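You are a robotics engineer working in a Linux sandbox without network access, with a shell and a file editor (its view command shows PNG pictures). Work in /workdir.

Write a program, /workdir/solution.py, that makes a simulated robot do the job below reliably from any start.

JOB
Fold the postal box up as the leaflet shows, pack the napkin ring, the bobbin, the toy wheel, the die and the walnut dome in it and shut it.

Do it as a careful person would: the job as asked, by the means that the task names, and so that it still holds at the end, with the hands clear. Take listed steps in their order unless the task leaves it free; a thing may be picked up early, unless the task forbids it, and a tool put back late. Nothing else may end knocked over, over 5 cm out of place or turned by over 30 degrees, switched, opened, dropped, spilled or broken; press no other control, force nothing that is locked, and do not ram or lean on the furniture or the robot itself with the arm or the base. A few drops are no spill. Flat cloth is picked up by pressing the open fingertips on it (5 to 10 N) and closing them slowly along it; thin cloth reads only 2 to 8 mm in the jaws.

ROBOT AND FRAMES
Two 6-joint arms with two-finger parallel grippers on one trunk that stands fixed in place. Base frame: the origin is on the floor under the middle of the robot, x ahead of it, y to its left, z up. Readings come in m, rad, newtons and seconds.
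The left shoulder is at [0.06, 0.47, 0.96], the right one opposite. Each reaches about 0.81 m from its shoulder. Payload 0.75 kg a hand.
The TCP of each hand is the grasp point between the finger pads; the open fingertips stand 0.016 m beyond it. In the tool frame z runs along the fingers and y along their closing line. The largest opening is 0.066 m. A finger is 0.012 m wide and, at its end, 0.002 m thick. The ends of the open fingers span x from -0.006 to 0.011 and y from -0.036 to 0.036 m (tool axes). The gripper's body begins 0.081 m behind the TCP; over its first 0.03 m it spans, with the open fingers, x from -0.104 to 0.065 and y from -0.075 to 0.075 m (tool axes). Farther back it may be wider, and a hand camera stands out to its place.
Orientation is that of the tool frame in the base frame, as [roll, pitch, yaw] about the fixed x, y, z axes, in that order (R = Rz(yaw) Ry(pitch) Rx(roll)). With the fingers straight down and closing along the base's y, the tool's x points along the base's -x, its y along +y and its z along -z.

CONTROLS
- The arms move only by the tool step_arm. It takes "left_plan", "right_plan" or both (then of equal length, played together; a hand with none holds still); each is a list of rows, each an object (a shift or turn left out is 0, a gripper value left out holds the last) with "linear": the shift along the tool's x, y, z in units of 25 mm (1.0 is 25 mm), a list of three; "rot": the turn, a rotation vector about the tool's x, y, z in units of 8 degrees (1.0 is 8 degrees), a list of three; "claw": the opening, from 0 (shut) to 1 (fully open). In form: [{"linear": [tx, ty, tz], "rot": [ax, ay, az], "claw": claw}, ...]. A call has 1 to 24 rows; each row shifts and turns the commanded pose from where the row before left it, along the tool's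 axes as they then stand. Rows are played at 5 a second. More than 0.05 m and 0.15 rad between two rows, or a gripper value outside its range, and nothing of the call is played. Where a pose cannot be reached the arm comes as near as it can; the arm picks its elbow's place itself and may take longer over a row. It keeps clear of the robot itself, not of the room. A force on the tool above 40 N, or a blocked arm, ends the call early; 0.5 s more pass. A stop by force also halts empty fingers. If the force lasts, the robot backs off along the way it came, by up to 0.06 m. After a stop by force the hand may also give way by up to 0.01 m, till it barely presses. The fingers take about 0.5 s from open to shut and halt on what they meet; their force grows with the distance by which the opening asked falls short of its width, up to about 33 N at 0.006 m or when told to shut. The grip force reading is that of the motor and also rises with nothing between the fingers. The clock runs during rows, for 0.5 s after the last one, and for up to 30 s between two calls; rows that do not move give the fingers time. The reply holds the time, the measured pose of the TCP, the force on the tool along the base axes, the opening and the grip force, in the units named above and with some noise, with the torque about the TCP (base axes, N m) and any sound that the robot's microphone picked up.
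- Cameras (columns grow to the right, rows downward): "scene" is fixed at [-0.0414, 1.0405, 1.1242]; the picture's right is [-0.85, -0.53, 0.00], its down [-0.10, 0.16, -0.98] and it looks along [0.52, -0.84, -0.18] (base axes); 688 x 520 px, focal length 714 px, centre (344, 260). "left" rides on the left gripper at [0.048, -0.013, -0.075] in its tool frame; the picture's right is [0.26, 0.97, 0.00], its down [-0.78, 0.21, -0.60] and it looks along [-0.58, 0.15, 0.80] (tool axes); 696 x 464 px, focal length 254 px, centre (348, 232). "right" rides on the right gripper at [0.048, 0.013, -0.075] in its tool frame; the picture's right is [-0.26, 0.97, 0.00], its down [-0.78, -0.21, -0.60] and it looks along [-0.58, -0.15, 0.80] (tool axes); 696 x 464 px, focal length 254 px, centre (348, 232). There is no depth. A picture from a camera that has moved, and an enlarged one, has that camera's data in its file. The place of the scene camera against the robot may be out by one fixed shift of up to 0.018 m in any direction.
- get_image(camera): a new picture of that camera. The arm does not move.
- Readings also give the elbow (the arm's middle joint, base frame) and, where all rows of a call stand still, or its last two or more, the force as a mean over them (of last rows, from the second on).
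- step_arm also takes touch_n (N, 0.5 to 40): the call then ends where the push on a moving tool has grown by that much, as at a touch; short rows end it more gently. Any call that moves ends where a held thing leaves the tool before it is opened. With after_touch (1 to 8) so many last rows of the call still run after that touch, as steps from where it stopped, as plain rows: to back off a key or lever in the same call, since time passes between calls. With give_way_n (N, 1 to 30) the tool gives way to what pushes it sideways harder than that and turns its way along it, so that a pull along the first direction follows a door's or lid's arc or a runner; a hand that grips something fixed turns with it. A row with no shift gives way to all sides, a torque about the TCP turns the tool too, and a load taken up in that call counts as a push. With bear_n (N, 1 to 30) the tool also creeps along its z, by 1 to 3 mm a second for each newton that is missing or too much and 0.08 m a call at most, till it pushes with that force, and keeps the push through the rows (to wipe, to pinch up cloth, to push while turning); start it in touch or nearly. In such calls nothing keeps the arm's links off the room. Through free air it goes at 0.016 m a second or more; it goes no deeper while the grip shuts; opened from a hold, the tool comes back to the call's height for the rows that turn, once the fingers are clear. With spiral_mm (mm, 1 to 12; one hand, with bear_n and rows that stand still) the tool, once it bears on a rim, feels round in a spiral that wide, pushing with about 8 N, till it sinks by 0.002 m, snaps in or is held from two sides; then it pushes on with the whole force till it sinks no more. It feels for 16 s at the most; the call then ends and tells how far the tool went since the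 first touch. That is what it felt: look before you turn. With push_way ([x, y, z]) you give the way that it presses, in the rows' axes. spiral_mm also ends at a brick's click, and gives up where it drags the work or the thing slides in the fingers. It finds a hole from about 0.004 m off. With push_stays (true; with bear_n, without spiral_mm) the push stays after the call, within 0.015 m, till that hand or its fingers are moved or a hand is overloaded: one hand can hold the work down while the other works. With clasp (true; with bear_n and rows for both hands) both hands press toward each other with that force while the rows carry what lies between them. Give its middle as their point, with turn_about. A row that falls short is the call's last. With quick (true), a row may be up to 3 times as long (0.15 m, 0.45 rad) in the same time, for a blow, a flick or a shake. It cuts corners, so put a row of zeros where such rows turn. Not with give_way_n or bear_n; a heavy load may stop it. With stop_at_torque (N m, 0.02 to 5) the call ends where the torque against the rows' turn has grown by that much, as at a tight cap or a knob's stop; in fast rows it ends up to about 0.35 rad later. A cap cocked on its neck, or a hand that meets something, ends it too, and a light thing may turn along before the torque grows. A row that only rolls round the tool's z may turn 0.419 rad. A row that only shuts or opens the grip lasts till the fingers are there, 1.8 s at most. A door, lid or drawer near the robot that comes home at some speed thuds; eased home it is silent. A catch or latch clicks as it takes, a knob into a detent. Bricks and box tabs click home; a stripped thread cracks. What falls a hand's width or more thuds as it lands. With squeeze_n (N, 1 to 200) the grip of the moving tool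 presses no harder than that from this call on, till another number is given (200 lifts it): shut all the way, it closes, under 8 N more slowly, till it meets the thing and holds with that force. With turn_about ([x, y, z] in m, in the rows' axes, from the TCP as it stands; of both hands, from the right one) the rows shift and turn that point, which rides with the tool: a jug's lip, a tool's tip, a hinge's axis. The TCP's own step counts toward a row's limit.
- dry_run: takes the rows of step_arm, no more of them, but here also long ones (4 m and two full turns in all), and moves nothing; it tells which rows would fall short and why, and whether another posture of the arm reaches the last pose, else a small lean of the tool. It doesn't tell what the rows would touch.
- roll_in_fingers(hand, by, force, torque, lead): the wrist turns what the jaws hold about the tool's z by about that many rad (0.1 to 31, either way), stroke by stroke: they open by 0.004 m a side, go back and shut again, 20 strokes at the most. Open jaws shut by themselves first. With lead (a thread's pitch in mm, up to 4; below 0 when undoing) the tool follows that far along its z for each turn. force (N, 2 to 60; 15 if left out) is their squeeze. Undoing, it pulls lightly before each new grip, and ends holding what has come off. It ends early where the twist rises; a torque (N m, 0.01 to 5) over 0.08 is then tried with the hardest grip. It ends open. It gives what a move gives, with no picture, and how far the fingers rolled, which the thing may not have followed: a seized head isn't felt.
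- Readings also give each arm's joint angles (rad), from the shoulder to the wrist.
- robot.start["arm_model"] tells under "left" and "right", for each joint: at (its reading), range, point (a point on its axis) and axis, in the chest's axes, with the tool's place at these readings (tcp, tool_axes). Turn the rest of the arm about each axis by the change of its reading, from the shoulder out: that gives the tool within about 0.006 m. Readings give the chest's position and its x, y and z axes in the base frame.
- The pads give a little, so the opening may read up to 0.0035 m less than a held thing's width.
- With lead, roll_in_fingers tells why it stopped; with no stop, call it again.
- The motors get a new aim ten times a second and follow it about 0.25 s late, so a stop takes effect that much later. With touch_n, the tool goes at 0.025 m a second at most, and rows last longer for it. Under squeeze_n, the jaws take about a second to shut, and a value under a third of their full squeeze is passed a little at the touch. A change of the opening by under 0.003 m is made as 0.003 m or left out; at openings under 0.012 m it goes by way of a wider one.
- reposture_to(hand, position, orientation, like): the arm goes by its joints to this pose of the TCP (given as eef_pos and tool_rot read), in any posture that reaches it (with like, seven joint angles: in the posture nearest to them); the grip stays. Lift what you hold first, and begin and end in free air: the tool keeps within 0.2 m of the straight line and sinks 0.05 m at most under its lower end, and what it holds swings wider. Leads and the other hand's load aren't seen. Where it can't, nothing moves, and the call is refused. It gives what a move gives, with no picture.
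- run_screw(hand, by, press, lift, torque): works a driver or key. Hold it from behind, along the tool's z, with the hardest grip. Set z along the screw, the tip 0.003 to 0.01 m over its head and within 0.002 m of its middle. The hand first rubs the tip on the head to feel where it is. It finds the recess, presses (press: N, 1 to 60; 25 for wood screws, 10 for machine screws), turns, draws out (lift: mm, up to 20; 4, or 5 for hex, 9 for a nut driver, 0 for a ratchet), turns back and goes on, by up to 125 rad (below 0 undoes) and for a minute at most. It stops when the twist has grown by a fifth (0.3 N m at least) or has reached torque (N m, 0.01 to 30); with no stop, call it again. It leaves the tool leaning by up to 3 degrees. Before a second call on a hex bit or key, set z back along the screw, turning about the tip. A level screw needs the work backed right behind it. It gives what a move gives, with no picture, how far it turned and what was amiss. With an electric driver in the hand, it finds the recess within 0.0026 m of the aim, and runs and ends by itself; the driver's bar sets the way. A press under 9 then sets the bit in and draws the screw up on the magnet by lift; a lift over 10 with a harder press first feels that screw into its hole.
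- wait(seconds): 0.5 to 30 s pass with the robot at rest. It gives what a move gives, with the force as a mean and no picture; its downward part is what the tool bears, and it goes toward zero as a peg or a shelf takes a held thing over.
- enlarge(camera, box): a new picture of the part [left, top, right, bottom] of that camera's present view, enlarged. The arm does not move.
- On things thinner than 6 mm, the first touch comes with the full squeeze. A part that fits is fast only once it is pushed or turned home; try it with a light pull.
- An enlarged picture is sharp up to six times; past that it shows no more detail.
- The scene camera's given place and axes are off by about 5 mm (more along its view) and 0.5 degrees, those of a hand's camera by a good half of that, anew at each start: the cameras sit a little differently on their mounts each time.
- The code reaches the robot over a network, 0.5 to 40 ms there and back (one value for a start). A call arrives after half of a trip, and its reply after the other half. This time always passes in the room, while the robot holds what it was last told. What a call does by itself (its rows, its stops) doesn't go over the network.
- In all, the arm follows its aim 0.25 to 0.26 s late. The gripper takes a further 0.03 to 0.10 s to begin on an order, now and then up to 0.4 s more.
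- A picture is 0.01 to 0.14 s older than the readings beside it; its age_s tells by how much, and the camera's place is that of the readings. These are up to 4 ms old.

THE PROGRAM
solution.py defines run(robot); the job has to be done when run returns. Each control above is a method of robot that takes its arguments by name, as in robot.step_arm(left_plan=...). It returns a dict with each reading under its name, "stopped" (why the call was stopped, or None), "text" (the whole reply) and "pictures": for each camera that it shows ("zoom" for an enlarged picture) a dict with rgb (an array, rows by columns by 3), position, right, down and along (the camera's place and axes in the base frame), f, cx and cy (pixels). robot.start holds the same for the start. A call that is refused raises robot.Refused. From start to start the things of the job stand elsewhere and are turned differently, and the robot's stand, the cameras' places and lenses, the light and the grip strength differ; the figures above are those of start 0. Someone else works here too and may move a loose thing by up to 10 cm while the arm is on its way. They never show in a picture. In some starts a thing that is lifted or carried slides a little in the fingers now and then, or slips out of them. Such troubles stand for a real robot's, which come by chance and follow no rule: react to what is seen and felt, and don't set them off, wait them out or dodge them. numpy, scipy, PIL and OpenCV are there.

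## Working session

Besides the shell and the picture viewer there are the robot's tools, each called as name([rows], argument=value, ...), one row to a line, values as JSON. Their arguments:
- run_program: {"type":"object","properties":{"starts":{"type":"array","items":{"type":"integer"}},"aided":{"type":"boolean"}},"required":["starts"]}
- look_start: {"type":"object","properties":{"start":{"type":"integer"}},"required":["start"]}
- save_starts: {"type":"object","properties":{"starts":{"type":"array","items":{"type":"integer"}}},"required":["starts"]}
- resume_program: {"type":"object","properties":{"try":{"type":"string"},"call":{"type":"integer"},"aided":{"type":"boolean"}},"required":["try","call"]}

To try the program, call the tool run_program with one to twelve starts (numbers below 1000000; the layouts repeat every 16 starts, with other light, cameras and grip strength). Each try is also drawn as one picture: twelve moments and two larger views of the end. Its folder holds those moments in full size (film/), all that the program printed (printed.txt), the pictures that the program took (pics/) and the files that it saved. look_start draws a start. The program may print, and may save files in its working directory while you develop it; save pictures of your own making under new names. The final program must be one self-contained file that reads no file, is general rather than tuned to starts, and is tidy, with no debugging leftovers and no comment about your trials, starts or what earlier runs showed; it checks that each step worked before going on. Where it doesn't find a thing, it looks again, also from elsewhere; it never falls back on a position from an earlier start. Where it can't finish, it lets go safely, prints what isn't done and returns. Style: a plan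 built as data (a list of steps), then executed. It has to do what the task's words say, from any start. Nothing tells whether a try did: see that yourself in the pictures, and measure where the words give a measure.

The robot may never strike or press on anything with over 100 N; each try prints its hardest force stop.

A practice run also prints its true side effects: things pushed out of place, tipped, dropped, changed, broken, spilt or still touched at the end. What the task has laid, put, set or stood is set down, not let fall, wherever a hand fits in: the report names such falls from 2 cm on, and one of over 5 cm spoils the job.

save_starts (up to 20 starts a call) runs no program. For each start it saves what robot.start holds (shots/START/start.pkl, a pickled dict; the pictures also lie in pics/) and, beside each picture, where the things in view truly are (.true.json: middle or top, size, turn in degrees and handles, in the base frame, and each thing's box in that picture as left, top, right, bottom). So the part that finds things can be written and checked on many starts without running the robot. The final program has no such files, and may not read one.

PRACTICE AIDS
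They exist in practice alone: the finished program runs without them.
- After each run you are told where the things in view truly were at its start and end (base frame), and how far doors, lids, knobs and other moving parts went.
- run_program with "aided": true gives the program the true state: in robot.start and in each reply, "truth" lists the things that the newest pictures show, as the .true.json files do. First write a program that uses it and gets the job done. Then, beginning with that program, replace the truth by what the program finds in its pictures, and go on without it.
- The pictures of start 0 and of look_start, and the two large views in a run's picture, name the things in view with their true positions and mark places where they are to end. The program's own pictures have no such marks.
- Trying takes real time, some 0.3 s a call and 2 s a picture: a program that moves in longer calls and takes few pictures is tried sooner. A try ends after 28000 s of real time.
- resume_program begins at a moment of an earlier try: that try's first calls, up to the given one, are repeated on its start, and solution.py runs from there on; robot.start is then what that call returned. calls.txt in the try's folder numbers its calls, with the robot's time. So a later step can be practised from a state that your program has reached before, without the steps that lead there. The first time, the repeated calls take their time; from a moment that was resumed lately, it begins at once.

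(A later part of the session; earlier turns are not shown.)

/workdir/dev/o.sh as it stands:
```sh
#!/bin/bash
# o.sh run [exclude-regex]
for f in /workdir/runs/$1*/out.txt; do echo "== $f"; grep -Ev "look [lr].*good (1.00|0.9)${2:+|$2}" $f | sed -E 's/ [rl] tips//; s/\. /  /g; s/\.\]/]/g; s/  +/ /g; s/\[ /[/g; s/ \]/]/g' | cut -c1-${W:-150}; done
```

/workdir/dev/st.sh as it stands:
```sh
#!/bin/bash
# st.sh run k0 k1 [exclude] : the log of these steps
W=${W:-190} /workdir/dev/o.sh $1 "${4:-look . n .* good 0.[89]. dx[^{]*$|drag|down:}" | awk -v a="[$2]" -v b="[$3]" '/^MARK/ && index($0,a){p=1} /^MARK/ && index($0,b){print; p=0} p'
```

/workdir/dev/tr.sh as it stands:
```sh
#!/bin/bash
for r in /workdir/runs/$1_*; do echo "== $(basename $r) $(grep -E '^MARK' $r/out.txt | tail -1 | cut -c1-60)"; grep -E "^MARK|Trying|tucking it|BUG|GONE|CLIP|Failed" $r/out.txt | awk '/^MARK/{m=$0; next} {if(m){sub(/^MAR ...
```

```bash
cd /workdir; bash dev/st.sh 121_start93 21 23 'items' | cut -c1-200 | head -60; bash dev/st.sh 121_start92 21 23 'items' | cut -c1-200 | head -50; sed -n '/^class Lift/,/^class Raise/p' src/j_two.py; sed -n 1,46p src/j_two.py
```

```text
MARK 677 1277s 1070s [21] lift the lid
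 route from [0.328 0.328] 50 -> here right cost 0.40 score 0.67 {'grip': (-25, 1, 12), 'top': 50} 
 T 682 {wall top: 80}
 688 pin: [-54.6 3.4 1.6] [-56.1 0.9 2.7] lag [0.4 -2 1.1] F [3 8 23] w 3.1/4.0 sq 0
 689 look r n 111 good 0.86 dx [-0.1 0.8 -0.2] err [5.9 4] 0.1 {'lid flap': (60, 60)}
 692 grip: [-298.7 -24.9 13.7] [-300.4 -24.9 12.8] lag [-0.3 -0.1 0] F [-7 -0 7] w 1.9/0.0 sq 28
 693 lid 30: [-268.2 -23.8 114.8] [-270.1 -23.8 114.8] lag [4.2 -1.2 3.2] F [-0 1 -2] w 1.9/0.0 sq 28
 694 lid 50: [-215.5 -24.6 171.7] [-217.3 -24.6 172.4] lag [2.6 -0.3 -0.3] F [-1 2 -7] w 1.9/0.0 sq 28
 695 lid 17: [-287.7 -25 76] [-289.6 -25 75.6] lag [1.6 0.1 -0.9] F [-0 -1 0] w 2.0/0.0 sq 28
MARK 700 1320s 1097s [22] raise the back wall
 route from [0.328 0.327] 50 -> [0.356 0.306] 53 right cost 0.36 score 0.95 {'figures': (1, 28, 34)} 
 704 look l n 87 good 0.82 dx [0.5 0.1 0.2] err [7.1 3.4] 0.7 
 710 drag: [54.7 20.1 3] [-1.3 17.2 3] lag [3.4 0.3 -0.3] F [-6 -9 12] w 56.1/56.0 sq 0
 T 713 {lid: -2, back wall: 10, box: (0.459, 0.026, 52.0, 0)}
 doubt 3.8 713 look l n 248 good 0.88 dx [5.8 -1.9 -0.5] err [4.1 1.4] 1.0 {'back wall': (8, 10), 'lid': (0, -2)}
 route from [0.348 0.307] 53 -> here right cost 0.36 score 0.89 {'figures': (1, 28, 34)} 
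 724 pin: [-0.7 3.1 1.3] [1.3 -0.4 1.3] lag [-0.3 -1.3 1.2] F [1 8 19] w 4.1/4.0 sq 0
 STOP 726 stopped in row 2 (right hand): the force on the tool passed its limit at 48 N (the readings are from after the stop); th
Trying to raise the back wall: a move of the right arm was stopped in row 2 (right hand): the force on the tool passed its limit at 48 N (the readings are from after the stop); the commanded
 route from [0.349 0.307] 53 -> here right cost 0.51 score 0.80 {'figures': (1, 28, 24)} 
 754 pin: [-0.4 2.1 1.4] [1.9 -1.9 1.4] lag [-0.8 -0.1 1.1] F [-0 -1 24] w 4.6/4.0 sq 0
 STOP 756 stopped in row 3 (right hand): the force on the tool passed its limit at 53 N (the readings are from after the stop); th
Trying to raise the back wall: a move of the right arm was stopped in row 3 (right hand): the force on the tool passed its limit at 53 N (the readings are from after the stop); the commanded
 doubt 3.9 766 look l n 257 good 0.89 dx [1.4 1.4 -0.1] err [4.6 1.5] 0.9 {'back wall': (8, 10), 'lid': (0, -2)}
 route from [0.35 0.308] 53 -> here right cost 0.51 score 0.80 {'figures': (1, 28, 34)} 
 T 778 {inner wall: 99}
 783 pin: [-1.5 1.8 1.4] [0.6 -1.9 1.4] lag [0.4 0.2 1.1] F [0 3 20] w 4.3/4.0 sq 0
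 STOP 785 stopped in row 3 (right hand): the force on the tool passed its limit at 60 N (the readings are from after the stop); th
Trying to raise the back wall: a move of the right arm was stopped in row 3 (right hand): the force on the tool passed its limit at 60 N (the readings are from after the stop); the commanded
 route from [0.35 0.31] 53 -> here right cost 0.66 score 0.65 {'figures': (1, 28, 34)} 
 815 pin: [-1.4 1.8 1.5] [0.2 -0.9 1.5] lag [0.6 -0.4 1] F [1 3 21] w 3.2/4.0 sq 0
 STOP 817 stopped in row 3 (right hand): the force on the tool passed its limit at 46 N (the readings are from after the stop); th
Trying to raise the back wall: a move of the right arm was stopped in row 3 (right hand): the force on the tool passed its limit at 46 N (the readings are from after the stop); the commanded
 T 828 {box: (0.461, 0.023, 52.0, 0)}
 route from [0.35 0.309] 53 -> here right cost 0.66 score 0.65 {'figures': (1, 28, 24)} 
 846 pin: [-1.3 2.1 1.5] [0.7 -1.5 1.5] lag [0.3 -0.3 1] F [-0 -0 21] w 4.1/4.0 sq 0
 STOP 848 stopped in row 2 (right hand): the force on the tool passed its limit at 54 N (the readings are from after the stop); th
Trying to raise the back wall: a move of the right arm was stopped in row 2 (right hand): the force on the tool passed its limit at 54 N (the readings are from after the stop); the commanded
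 doubt 3.9 858 look l n 258 good 0.89 dx [0.6 1.3 -0.1] err [5.7 2.9] 0.9 {'back wall': (8, 10), 'lid': (0, -2)}
 route from [0.35 0.31] 53 -> here right cost 0.32 score 0.54 {'figures': (1, 15, 24)} 
 877 pin: [-1.6 1.3 1.6] [-0 -1.3 1.6] lag [0.8 -0 0.9] F [-1 1 28] w 3.1/4.0 sq 0
 STOP 879 stopped in row 3 (right hand): the force on the tool passed its limit at 50 N (the readings are from after the stop); th
Trying to raise the back wall: a move of the right arm was stopped in row 3 (right hand): the force on the tool passed its limit at 50 N (the readings are from after the stop); the commanded
 doubt 3.9 889 look l n 264 good 0.89 dx [1.4 1.6 -0.1] err [5 2.5] 0.6 {'back wall': (9, 10), 'lid': (0, -2)}
 route from [0.349 0.312] 52 -> here right cost 0.81 score 0.50 {'figures': (1, 28, 34)} 
 906 pin: [-2.1 0.5 1.5] [-0.6 -2.2 1.5] lag [1.3 0.8 1] F [-2 -7 21] w 3.1/4.0 sq 0
 STOP 908 stopped in row 3 (right hand): the force on the tool passed its limit at 52 N (the readings are from after the stop); th
Trying to raise the back wall: a move of the right arm was stopped in row 3 (right hand): the force on the tool passed its limit at 52 N (the readings are from after the stop); the commanded
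 doubt 3.8 919 look l n 254 good 0.89 dx [1.2 1.6 -0] err [5.5 2.5] 0.6 {'back wall': (9, 10), 'lid': (0, -2)}
 route from [0.349 0.312] 53 -> here right cost 0.81 score 0.50 {'figures': (1, 28, 24)} 
 938 pin: [-2 2.2 1.5] [0.2 -1.6 1.5] lag [0.9 -0.3 1] F [1 6 18] w 4.3/4.0 sq 0
 STOP 940 stopped in row 3 (right hand): the force on the tool passed its limit at 43 N (the readings are from after the stop); th
Trying to raise the back wall: a move of the right arm was stopped in row 3 (right hand): the force on the tool passed its limit at 43 N (the readings are from after the stop); the commanded
 T 950 {box: (0.463, 0.02, 52.0, 0)}
 doubt 3.9 950 look l n 243 good 0.89 dx [-0.1 0.9 0] err [5.7 3.2] 0.6 {'back wall': (9, 10), 'lid': (0, -2)}
 route from [0.35 0.313] 53 -> here right cost 0.47 score 0.48 {'figures': (1, 15, 24)} 
 968 pin: [-2.1 2.6 1.3] [0 -1.3 1.3] lag [1 -0.5 1.2] F [2 6 22] w 4.4/4.0 sq 0
 STOP 969 stopped in row 6 (right hand): the force on the tool passed its limit at 41 N (the readings are from after the stop); th
Trying to raise the back wall: a move of the right arm was stopped in row 6 (right hand): the force on the tool passed its limit at 41 N (the readings are from after the stop); the commanded
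 doubt 3.8 979 look l n 255 good 0.88 dx [0.7 1.9 -0] err [5.8 2.5] 0.5 {'back wall': (9, 10), 'lid': (0, -2)}
MARK 670 1269s 1090s [21] lift the lid
 route from [0.349 0.291] 50 -> here right cost 0.61 score 0.70 {'grip': (-25, 1, 24), 'top': 50} 
 T 676 {wall top: 78}
 682 pin: [-54.2 1.9 0.8] [-57 0.3 1.5] lag [0.6 -1 1.3] F [1 3 24] w 3.4/4.0 sq 0
 T 683 {right side: 88}
 686 grip: [-298.4 -25.9 14.5] [-300.1 -25.9 13.4] lag [-0.8 0.9 -0.3] F [-5 -0 5] w 2.0/0.0 sq 24
 687 lid 30: [-266.2 -25.7 115.9] [-268.2 -25.7 115.8] lag [2.1 0.7 2.3] F [-0 1 -2] w 2.0/0.0 sq 24
 688 lid 50: [-213.9 -26.3 172.8] [-215.8 -26.3 173.5] lag [0.8 1.2 -1.3] F [-2 -1 -6] w 2.0/0.0 sq 24
 689 lid 17: [-286.8 -24.9 76.1] [-288.7 -24.9 75.7] lag [0.6 -0.1 -1] F [1 -2 -0] w 2.0/0.0 sq 23
 T 695 {right back ear: 86}
MARK 695 1318s 1120s [22] raise the back wall
 route from [0.35 0.292] 50 -> [0.287 0.326] 57 right cost 0.51 score 0.71 {'figures': (1, 28, 24)} 
 705 drag: [-3.5 -13.1 2.7] [-60.2 -16.3 2.7] lag [-3.4 -0.7 0] F [6 9 13] w 56.8/56.0 sq 2
 706 drag: [-39.3 -24.4 2.8] [-95.3 -30.9 2.7] lag [2.7 -0.8 -0.1] F [5 9 8] w 56.4/56.0 sq 2
 T 709 {lid: -1, back wall: 11, box: (0.436, -0.022, 52.0, 0)}
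 route from [0.291 0.323] 52 -> [0.347 0.302] 57 right cost 0.32 score 0.99 {'figures': (1, 15, 24)} 
 716 drag: [83.1 13.5 2.9] [27.5 9.6 2.7] lag [2.2 1.9 -0] F [-7 -9 10] w 55.8/56.0 sq 0
 T 719 {lid: -2, back wall: 10, lid flap: 58, box: (0.458, 0.022, 56.0, 0)}
 route from [0.339 0.308] 55 -> here right cost 0.36 score 0.95 {'figures': (1, 28, 34)} 
 730 pin: [0.4 1.8 1.6] [2.3 -1.4 1.6] lag [-1.3 -0.2 0.9] F [2 7 17] w 3.7/4.0 sq 0
 STOP 732 stopped in row 3 (right hand): the force on the tool passed its limit at 59 N (the readings are from after the stop); th
Trying to raise the back wall: a move of the right arm was stopped in row 3 (right hand): the force on the tool passed its limit at 59 N (the readings are from after the stop); the commanded
 route from [0.339 0.308] 55 -> [0.307 0.338] 57 right cost 0.32 score 0.99 {'figures': (1, 15, 24)} 
 761 drag: [-6.6 8.7 2.8] [-62.7 7.7 2.8] lag [-3 2.6 -0] F [6 9 11] w 56.1/56.0 sq 0
 T 764 {box: (0.466, -0.019, 56.0, 0)}
 doubt 3.7 764 look l n 261 good 0.86 dx [-9.1 2.9 -0.2] err [-1.1 -1.4] -0.5 {'back wall': (9, 10), 'lid': (0, -2)}
 route from [0.315 0.343] 56 -> here right cost 0.32 score 0.99 {'figures': (1, 15, 24)} 
 773 pin: [25.9 1.2 1.4] [24.6 -1 2.4] lag [-0.3 -0.1 1.4] F [-1 -1 26] w 2.7/4.0 sq 0
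 STOP 775 stopped in row 3 (right hand): the force on the tool passed its limit at 47 N (the readings are from after the stop); th
Trying to raise the back wall: a move of the right arm was stopped in row 3 (right hand): the force on the tool passed its limit at 47 N (the readings are from after the stop); the commanded
 doubt 3.7 784 look l n 245 good 0.89 dx [-0.2 0.8 -0.3] err [-0.5 -0.7] -0.3 {'back wall': (9, 10), 'lid': (0, -2)}
 route from [0.316 0.343] 56 -> here right cost 0.17 score 0.87 {'figures': (1, 15, 34)} 
 803 pin: [25.5 3.2 1.9] [24 0.7 3.1] lag [0.3 -1.8 0.8] F [2 11 18] w 3.1/4.0 sq 0
 805 swing [49 5]: [-210 2.2 135.5] [-210.1 -3.1 134.1] lag [1.8 1.1 -0.8] F [-5 2 1] w 5.4/6.0 sq 0
 806 swing [88 11]: [-73.3 2.3 172.6] [-73.3 -2.9 171.2] lag [0.7 1 1.8] F [-4 1 1] w 5.4/6.0 sq 0
 T 811 {inner wall: 101, right back ear: 88}
MARK 811 1553s 1258s [23] pack the napkin ring
class Lift:
    """Take the lid by its flap and lift it, pulled taut, till its end stays off the table."""

    tries = 5
    what = "lift the lid"
    panels = ["back wall", "lid", "lid flap"]
    pull = 12

    def done(self, world):
        return lid_height(world.angles) > 32 and bend(world.angles, "back wall") > 6

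    def result(self, angles):
        return {**angles, "back wall": 18 * DEG}

    @staticmethod
    def pose(angles, back, along, flip, lean, out=15.0, opening=0.0):
        """The hold on the flap: as the lid lies, or with the lid straight and the back wall at an angle."""
        E, t = panel_frames(angles if back is None else {**angles, "back wall": back * DEG, "lid": 0.0})["lid flap"]
        R = axes(E[:, 0], flip * E[:, 2]) @ turn(Y_ * lean * DEG)
        return E @ (-292.4 - out, along, 0) * MM + t - R @ TIP, R, opening * MM

    def ways(self, angles):
        solids, ways = panel_solids(angles, 8 * MM), []
        lifted_lid = panel_solids({**angles, "back wall": 60 * DEG, "lid": 0.0}, 8 * MM)
        holders = pins([(u, 0, 1.5) for u in (-55, -30, 0)], solids + lifted_lid, panel_solids(angles, 4 * MM))
        for holder in holders:                                  # far from the back wall, the base lifts with it
            holder.cost += 6 * (holder.support[0, 0] + 0.055)
        for top, along, flip, lean in product((60, 50), (0, 25, -25), (1, -1), (0, 12, -12, 24, -24)):
            grip = along, flip, lean
            way = Way([self.pose(angles, None, *grip, 65, 30), *(self.pose(angles, b, *grip) for b in (None, 25, top)),
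                       self.pose(angles, top / 2 - 3, *grip, 65, 30)],
                      (lean / 45) ** 2 + abs(along) / 200 + (60 - top) / 50, [(-0.08, 0, 0)], grip=grip, top=top)
            if way.room(solids) > 0:
                ways.append(way.held_by("back", holders))
        return ways

    def do(self, world, way):
        arm = world.arms[way.hand]

        def at(back, *more):
            return world.to_base(self.pose(world.angles, back, *way.grip, *more))

        take_places(world, way, at(None, 65, 30), 27)
        world.look(arm.hand, ["lid flap"])
        arm.move([at(None, 42, 30)], free=True)
        arm.move([at(None, 15, 30)], free=True)
        arm.grip(0, squeeze_n=200)
        note(world, arm, "grip", 2)
        if not 0.8 * MM < arm.width < 4.5 * MM:
            raise Failed("the flap is not in the fingers")
        rest, B = springs_back("back wall", way.top - 12), box_frame(world.place)[1]
        up = np.linspace(np.arcsin(lid_height(world.angles) / 206) / DEG, way.top, 16)[1:]
        for part, pull in ((up[:9], 9), (up[9:], self.pull), (np.linspace(way.top, rest, 7)[1:], 0)):
            arm.play([(arm.joints_for(*at(back)[:2]), 0.0, 0, 0, B @ (-cos(back), 0, sin(back)) * pull) for back in part])
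            note(world, arm, f"lid {part[-1]:.0f}", 2)
        arm.grip(30 * MM)
        arm.move([at(rest, 65, 30)], step=12 * MM)
        unpin(world, way.holders[0])
        world.angles, self.pull = {**world.angles, "back wall": rest * DEG}, min(self.pull + 3, 18)
        world.disturbed()
        world.inspect(arm.hand, self.panels)


class Raise:


# ---------------------------------------------------------------- steps for two hands
# The card springs back harder than the box is heavy, so one hand pins the box while the other works.

def pins(spots, solids, for_fingers, sides=range(0, 360, 30), slant=0):
    """Ways to pin the box with shut fingertips at one of these points (mm), leaning to and coming from one of these sides."""
    ways = []
    for spot, lean, side, yaw in product(spots, (0, 12, 22, 32, 41), sides, range(0, 360, 90)):
        if lean or side < sides[0] + 70:
            at = np.array(spot) * MM + UP * 4.8 * MM * sin(lean)
            pose = tool_at(at, leaning(lean * DEG, level(side * DEG)), level((side + yaw) * DEG), 0, 4 * MM)
            first = pose[0] - 0.06 * leaning(slant * DEG, level(side * DEG)), *pose[1:]
            way = Way([first, pose], (lean / 60) ** 2, [at * [1, 1, 0]])
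            if way.room(solids, for_fingers) > 0:
                ways.append(way)
    return ways


def take_places(world, way, pose, force):
    """Bring the working hand to its first pose and pin the box with the other."""
    holder = way.holders[0]
    above = world.to_base(holder.pose(0))
    if world.crowded(way.hand, pose) and world.crowded(holder.hand, above):
        world.rest(holder.hand)
    elif world.crowded(way.hand, pose):
        world.travel(holder.hand, above)
    world.travel(way.hand, pose)
    pin(world, holder, force)


def pin(world, way, force):
    arm = world.arms[way.hand]
    world.travel(arm.hand, world.to_base(way.pose(0)))
    world.look(arm.hand)
    pose = world.to_base(way.pose(1))
    arm.move([raised(pose, 10 * MM)], step=12 * MM, free=True)
    arm.settle(*raised(pose, 7 * MM)[:2], tries=1)
    arm.move([pose], step=4 * MM, rest=0)
    arm.bear(pose, force)
    arm.eased = 0
    note(world, arm, "pin")
    if arm.force[2] < 0.5 * force or arm.pose()[0][2] < pose[0][2] - 8 * MM:
        raise Failed("the box is not pinned")
```

```bash
cd /workdir; bash dev/st.sh 121_start92 23 28 'zzzz' | cut -c1-200 | head -70
```

```text
MARK 811 1553s 1258s [23] pack the napkin ring
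 route from [0.318 0.341] 56 -> [0.307 0.338] 57 left cost 0.00 score 1.16 {} 
 T 815 {left back ear: 89}
 815 look r n 112 good 0.88 dx [1 0.6 -0.3] err [0 1.2] 0.2 
 821 drag: [12.7 23 2.3] [-26.6 -16.6 2.1] lag [-2.2 2.1 0.6] F [11 -3 14] w 55.8/56.0 sq 0
 T 824 {lid: -1, back wall: 30, box: (0.459, -0.025, 56.0, 0)}
 route from [0.307 0.343] 56 -> [0.307 0.35] 57 left cost 0.00 score 1.16 {} 
 826 look r n 108 good 0.86 dx [-0.5 -1 -0.3] err [0.3 0.2] 0.4 
 832 drag: [18.3 14.2 2] [-21.7 -26.2 2.1] lag [-0.5 -2 0.7] F [1 4 10] w 56.8/56.0 sq 2
 T 835 {back wall: 29, box: (0.461, -0.03, 56.0, 0)}
 route from [0.306 0.348] 56 -> here left cost 0.00 score 1.16 {} 
 840 spot napkin ring 0.91 moved [0.8 0.7] err [-1.8 -0.1] {'wal': 15.0, 'toy': 17.7, 'bob': 15.8, 'die': 16.0, 'nap': 5.0}
 843 took napkin ring: [-5.2 -195.1 7.6] [-44 -208.6 7.5] lag [-0.7 0.9 -0.4] F [-2 1 2] w 41.1/0.0 sq 16
 T 846 {napkin ring: (0.469, -0.081, 0.816, 0)}
 850 left napkin ring: [-10.6 -31.7 70.2] [-64.7 -21.4 70.5] lag [0.9 -0.3 3] F [0 -0 -3] w 55.1/55.1 sq 0
 T 851 {napkin ring: (0.469, -0.08, 0.757, 0)}
 851 packed ['napkin ring'] []
MARK 851 1628s 1298s [24] pack the bobbin
 route from [0.306 0.348] 56 -> here left cost 0.00 score 0.65 {} 
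 856 spot bobbin 0.91 moved [-0.7 0] err [-2.8 -1.2] {'wal': 15.6, 'toy': 15.2, 'bob': 2.7, 'die': 14.0}
 859 took bobbin: [18.5 -257 20.1] [-2.9 -281.6 20.1] lag [-0 1.8 -1.9] F [-2 1 1] w 32.6/0.0 sq 17
 T 862 {bobbin: (0.46, -0.034, 0.815, 0)}
 862 look r n 60 good 0.88 dx [0 -0.8 -0.2] err [0.6 0.5] -0.1 
 866 left bobbin: [-13.6 26.7 83] [-9.8 -25.5 82.9] lag [0.4 -1.2 0.9] F [5 0 -2] w 52.4/52.6 sq 0
 T 867 {bobbin: (0.46, -0.032, 0.759, 0)}
 867 packed ['napkin ring', 'bobbin'] []
MARK 867 1663s 1316s [25] pack the toy wheel
 route from [0.306 0.347] 56 -> here left cost 0.00 score 1.30 {} 
 872 spot toy wheel 0.96 moved [1.5 -0.8] err [-0.6 -0.8] {'wal': 9.5, 'toy': 1.8, 'die': 6.4}
 875 took toy wheel: [-96.3 -126.1 5.6] [-103.7 -164.8 5.7] lag [0.1 -1 -0.2] F [1 -0 4] w 39.4/0.0 sq 16
 T 878 {toy wheel: (0.415, -0.042, 0.811, 0)}
 878 look r n 95 good 0.84 dx [-0.2 -0.2 0] err [0.6 0.6] -0.1 
 882 left toy wheel: [-14.2 50.7 69.2] [-63.7 17.6 69.8] lag [0.8 -0.2 4.1] F [1 -0 -2] w 59.5/59.4 sq 0
 T 883 {toy wheel: (0.411, -0.043, 0.753, 0)}
 883 packed ['napkin ring', 'bobbin', 'toy wheel'] []
MARK 883 1694s 1332s [26] pack the die
 route from [0.306 0.347] 56 -> here left cost 0.00 score 0.59 {} 
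 888 spot die 0.93 moved [0 0.7] err [-1.6 -1.4] {'wal': 9.6, 'die': 2.6}
 891 took die: [-100.4 -236.9 12.4] [-126.7 -224.2 12.1] lag [-2 2.1 -2.5] F [-3 2 3] w 29.2/0.0 sq 16
 T 894 {die: (0.508, -0.022, 0.818, 1)}
 898 left die: [46 -13.3 71.8] [5.4 -40.6 72.1] lag [0.6 1.3 4] F [6 -1 -2] w 49.0/49.2 sq 0
 T 899 {front wall: 90, die: (0.509, -0.021, 0.758, 0)}
 899 packed ['napkin ring', 'bobbin', 'toy wheel', 'die'] []
MARK 899 1730s 1349s [27] pack the walnut dome
 route from [0.306 0.347] 56 -> here left cost 0.00 score -1.41 {} 
 route from [0.306 0.347] 56 -> here left cost 0.00 score -1.41 {} 
Trying to pack the walnut dome: there is no place for the box where the hands can do this.
 doubt 8.8 904 look r n 241 good 0.89 dx [0.3 1.1 -0] err [1.4 -0.3] -0.1 {'back wall': (27, 29), 'lid': (1, -1)}
 items wal 1.6 0.94 [0.1 0.3]
 route from [0.306 0.348] 56 -> here left cost 0.00 score -1.41 {} 
 route from [0.306 0.348] 56 -> here left cost 0.00 score -1.41 {} 
Trying to pack the walnut dome: there is no place for the box where the hands can do this.
 items wal 2.4 0.92 [0.3 0.4]
 route from [0.307 0.347] 56 -> here left cost 0.00 score -1.41 {} 
 route from [0.307 0.347] 56 -> here left cost 0.00 score -1.41 {} 
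Trying to pack the walnut dome: there is no place for the box where the hands can do this.
 items wal 2.2 0.93 [-0.8 0.9]
 route from [0.306 0.347] 56 -> here left cost 0.00 score -1.41 {} 
 route from [0.306 0.347] 56 -> here left cost 0.00 score -1.41 {} 
Trying to pack the walnut dome: there is no place for the box where the hands can do this.
 items wal 2.0 0.93 [1.1 -1.2]
 route from [0.306 0.346] 56 -> here left cost 0.00 score -1.41 {} 
 route from [0.306 0.346] 56 -> here left cost 0.00 score -1.41 {} 
Trying to pack the walnut dome: there is no place for the box where the hands can do this.
 items wal 2.4 0.92 [-0.7 0.2]
 route from [0.306 0.347] 56 -> here left cost 0.00 score -1.41 {} 
 route from [0.306 0.347] 56 -> here left cost 0.00 score -1.41 {} 
Trying to pack the walnut dome: there is no place for the box where the hands can do this.
 items wal 1.7 0.94 [0.6 -0.6]
 route from [0.306 0.347] 56 -> here left cost 0.00 score -1.41 {} 
```

```bash
cd /workdir && wc -l src/*.py && bash dev/tr.sh 121 | tail -60
```

```text
    91 src/a_math.py
    95 src/b_card.py
   244 src/c_vision.py
   302 src/d_arm.py
   156 src/e_space.py
   327 src/f_world.py
   164 src/g_survey.py
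   184 src/h_things.py
   278 src/i_fold.py
   662 src/j_two.py
   219 src/k_items.py
   360 src/l_plan.py
    93 src/m_run.py
  3175 total
     something is under the toy wheel.
== 121_start81 MARK 1036 1966s 1483s  [30] end
  [19] fold the lid flap to 25 degrees
     a move of the right arm was stopped in row 1 (right hand): the force on the tool passed its limit at 40 N (the
  [24] pack the bobbin
     the bobbin is not in the fingers.
== 121_start87 MARK 963 1802s 1378s  [30] end
  [3] fold the left side to 24 degrees
     a move of the right arm was stopped in row 1 (right hand): the force on the tool passed its limit at 40 N (the
== 121_start88 MARK 923 1773s 1383s  [30] end
  [15] fold the right lid wing to 50 degrees
     the die was not where it had been seen.
  [17] fold the left lid wing to 50 degrees
     a move of the right arm was stopped in row 11 (right hand): the force on the tool passed its limit at 46 N (th
== 121_start89 MARK 918 1756s 1408s  [30] end
== 121_start90 MARK 871 1618s 1313s  [30] end
== 121_start91 MARK 896 1702s 1369s  [30] end
  [0] fold the right side to 24 degrees
     the walnut dome was not where it had been seen.
== 121_start92 MARK 899 1730s 1349s  [27] pack the walnut dome
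  [22] raise the back wall
     a move of the right arm was stopped in row 3 (right hand): the force on the tool passed its limit at 59 N (the
     a move of the right arm was stopped in row 3 (right hand): the force on the tool passed its limit at 47 N (the
  [27] pack the walnut dome
     there is no place for the box where the hands can do this.
     there is no place for the box where the hands can do this.
     there is no place for the box where the hands can do this.
     there is no place for the box where the hands can do this.
     there is no place for the box where the hands can do this.
     there is no place for the box where the hands can do this.
     there is no place for the box where the hands can do this.
     there is no place for the box where the hands can do this.
         raise Failed(f"could not {step.what}")
     lib.Failed: could not pack the walnut dome
== 121_start93 MARK 700 1320s 1097s  [22] raise the back wall
  [22] raise the back wall
     a move of the right arm was stopped in row 2 (right hand): the force on the tool passed its limit at 48 N (the
     a move of the right arm was stopped in row 3 (right hand): the force on the tool passed its limit at 53 N (the
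     a move of the right arm was stopped in row 3 (right hand): the force on the tool passed its limit at 60 N (the
     a move of the right arm was stopped in row 3 (right hand): the force on the tool passed its limit at 46 N (the
     a move of the right arm was stopped in row 2 (right hand): the force on the tool passed its limit at 54 N (the
     a move of the right arm was stopped in row 3 (right hand): the force on the tool passed its limit at 50 N (the
     a move of the right arm was stopped in row 3 (right hand): the force on the tool passed its limit at 52 N (the
     a move of the right arm was stopped in row 3 (right hand): the force on the tool passed its limit at 43 N (the
     a move of the right arm was stopped in row 6 (right hand): the force on the tool passed its limit at 41 N (the
     a move of the right arm was stopped in row 2 (right hand): the force on the tool passed its limit at 58 N (the
         raise Failed(f"could not {step.what}")
     lib.Failed: could not raise the back wall
== 121_start94 MARK 1024 2015s 1559s  [30] end
  [2] fold the right side to 84 degrees
     a move of the right arm was stopped in row 7 (right hand): the force on the tool passed its limit at 40 N (the
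  [23] pack the napkin ring
     no hand can bring the napkin ring there.
  [25] pack the toy wheel
     the toy wheel was not where it had been seen.
        CLIP 934 row 1 (row 1: the arm can't take that pose from this posture; short by 0.0 m and 0.052 rad)
== 121_start95 MARK 925 1755s 1367s  [30] end
== 121_start96 MARK 1028 1938s 1499s  [30] end
  [25] pack the toy wheel
        CLIP 920 row 1 (row 1: the arm can't take that pose from this posture; short by 0.0 m and 0.052 rad)
```

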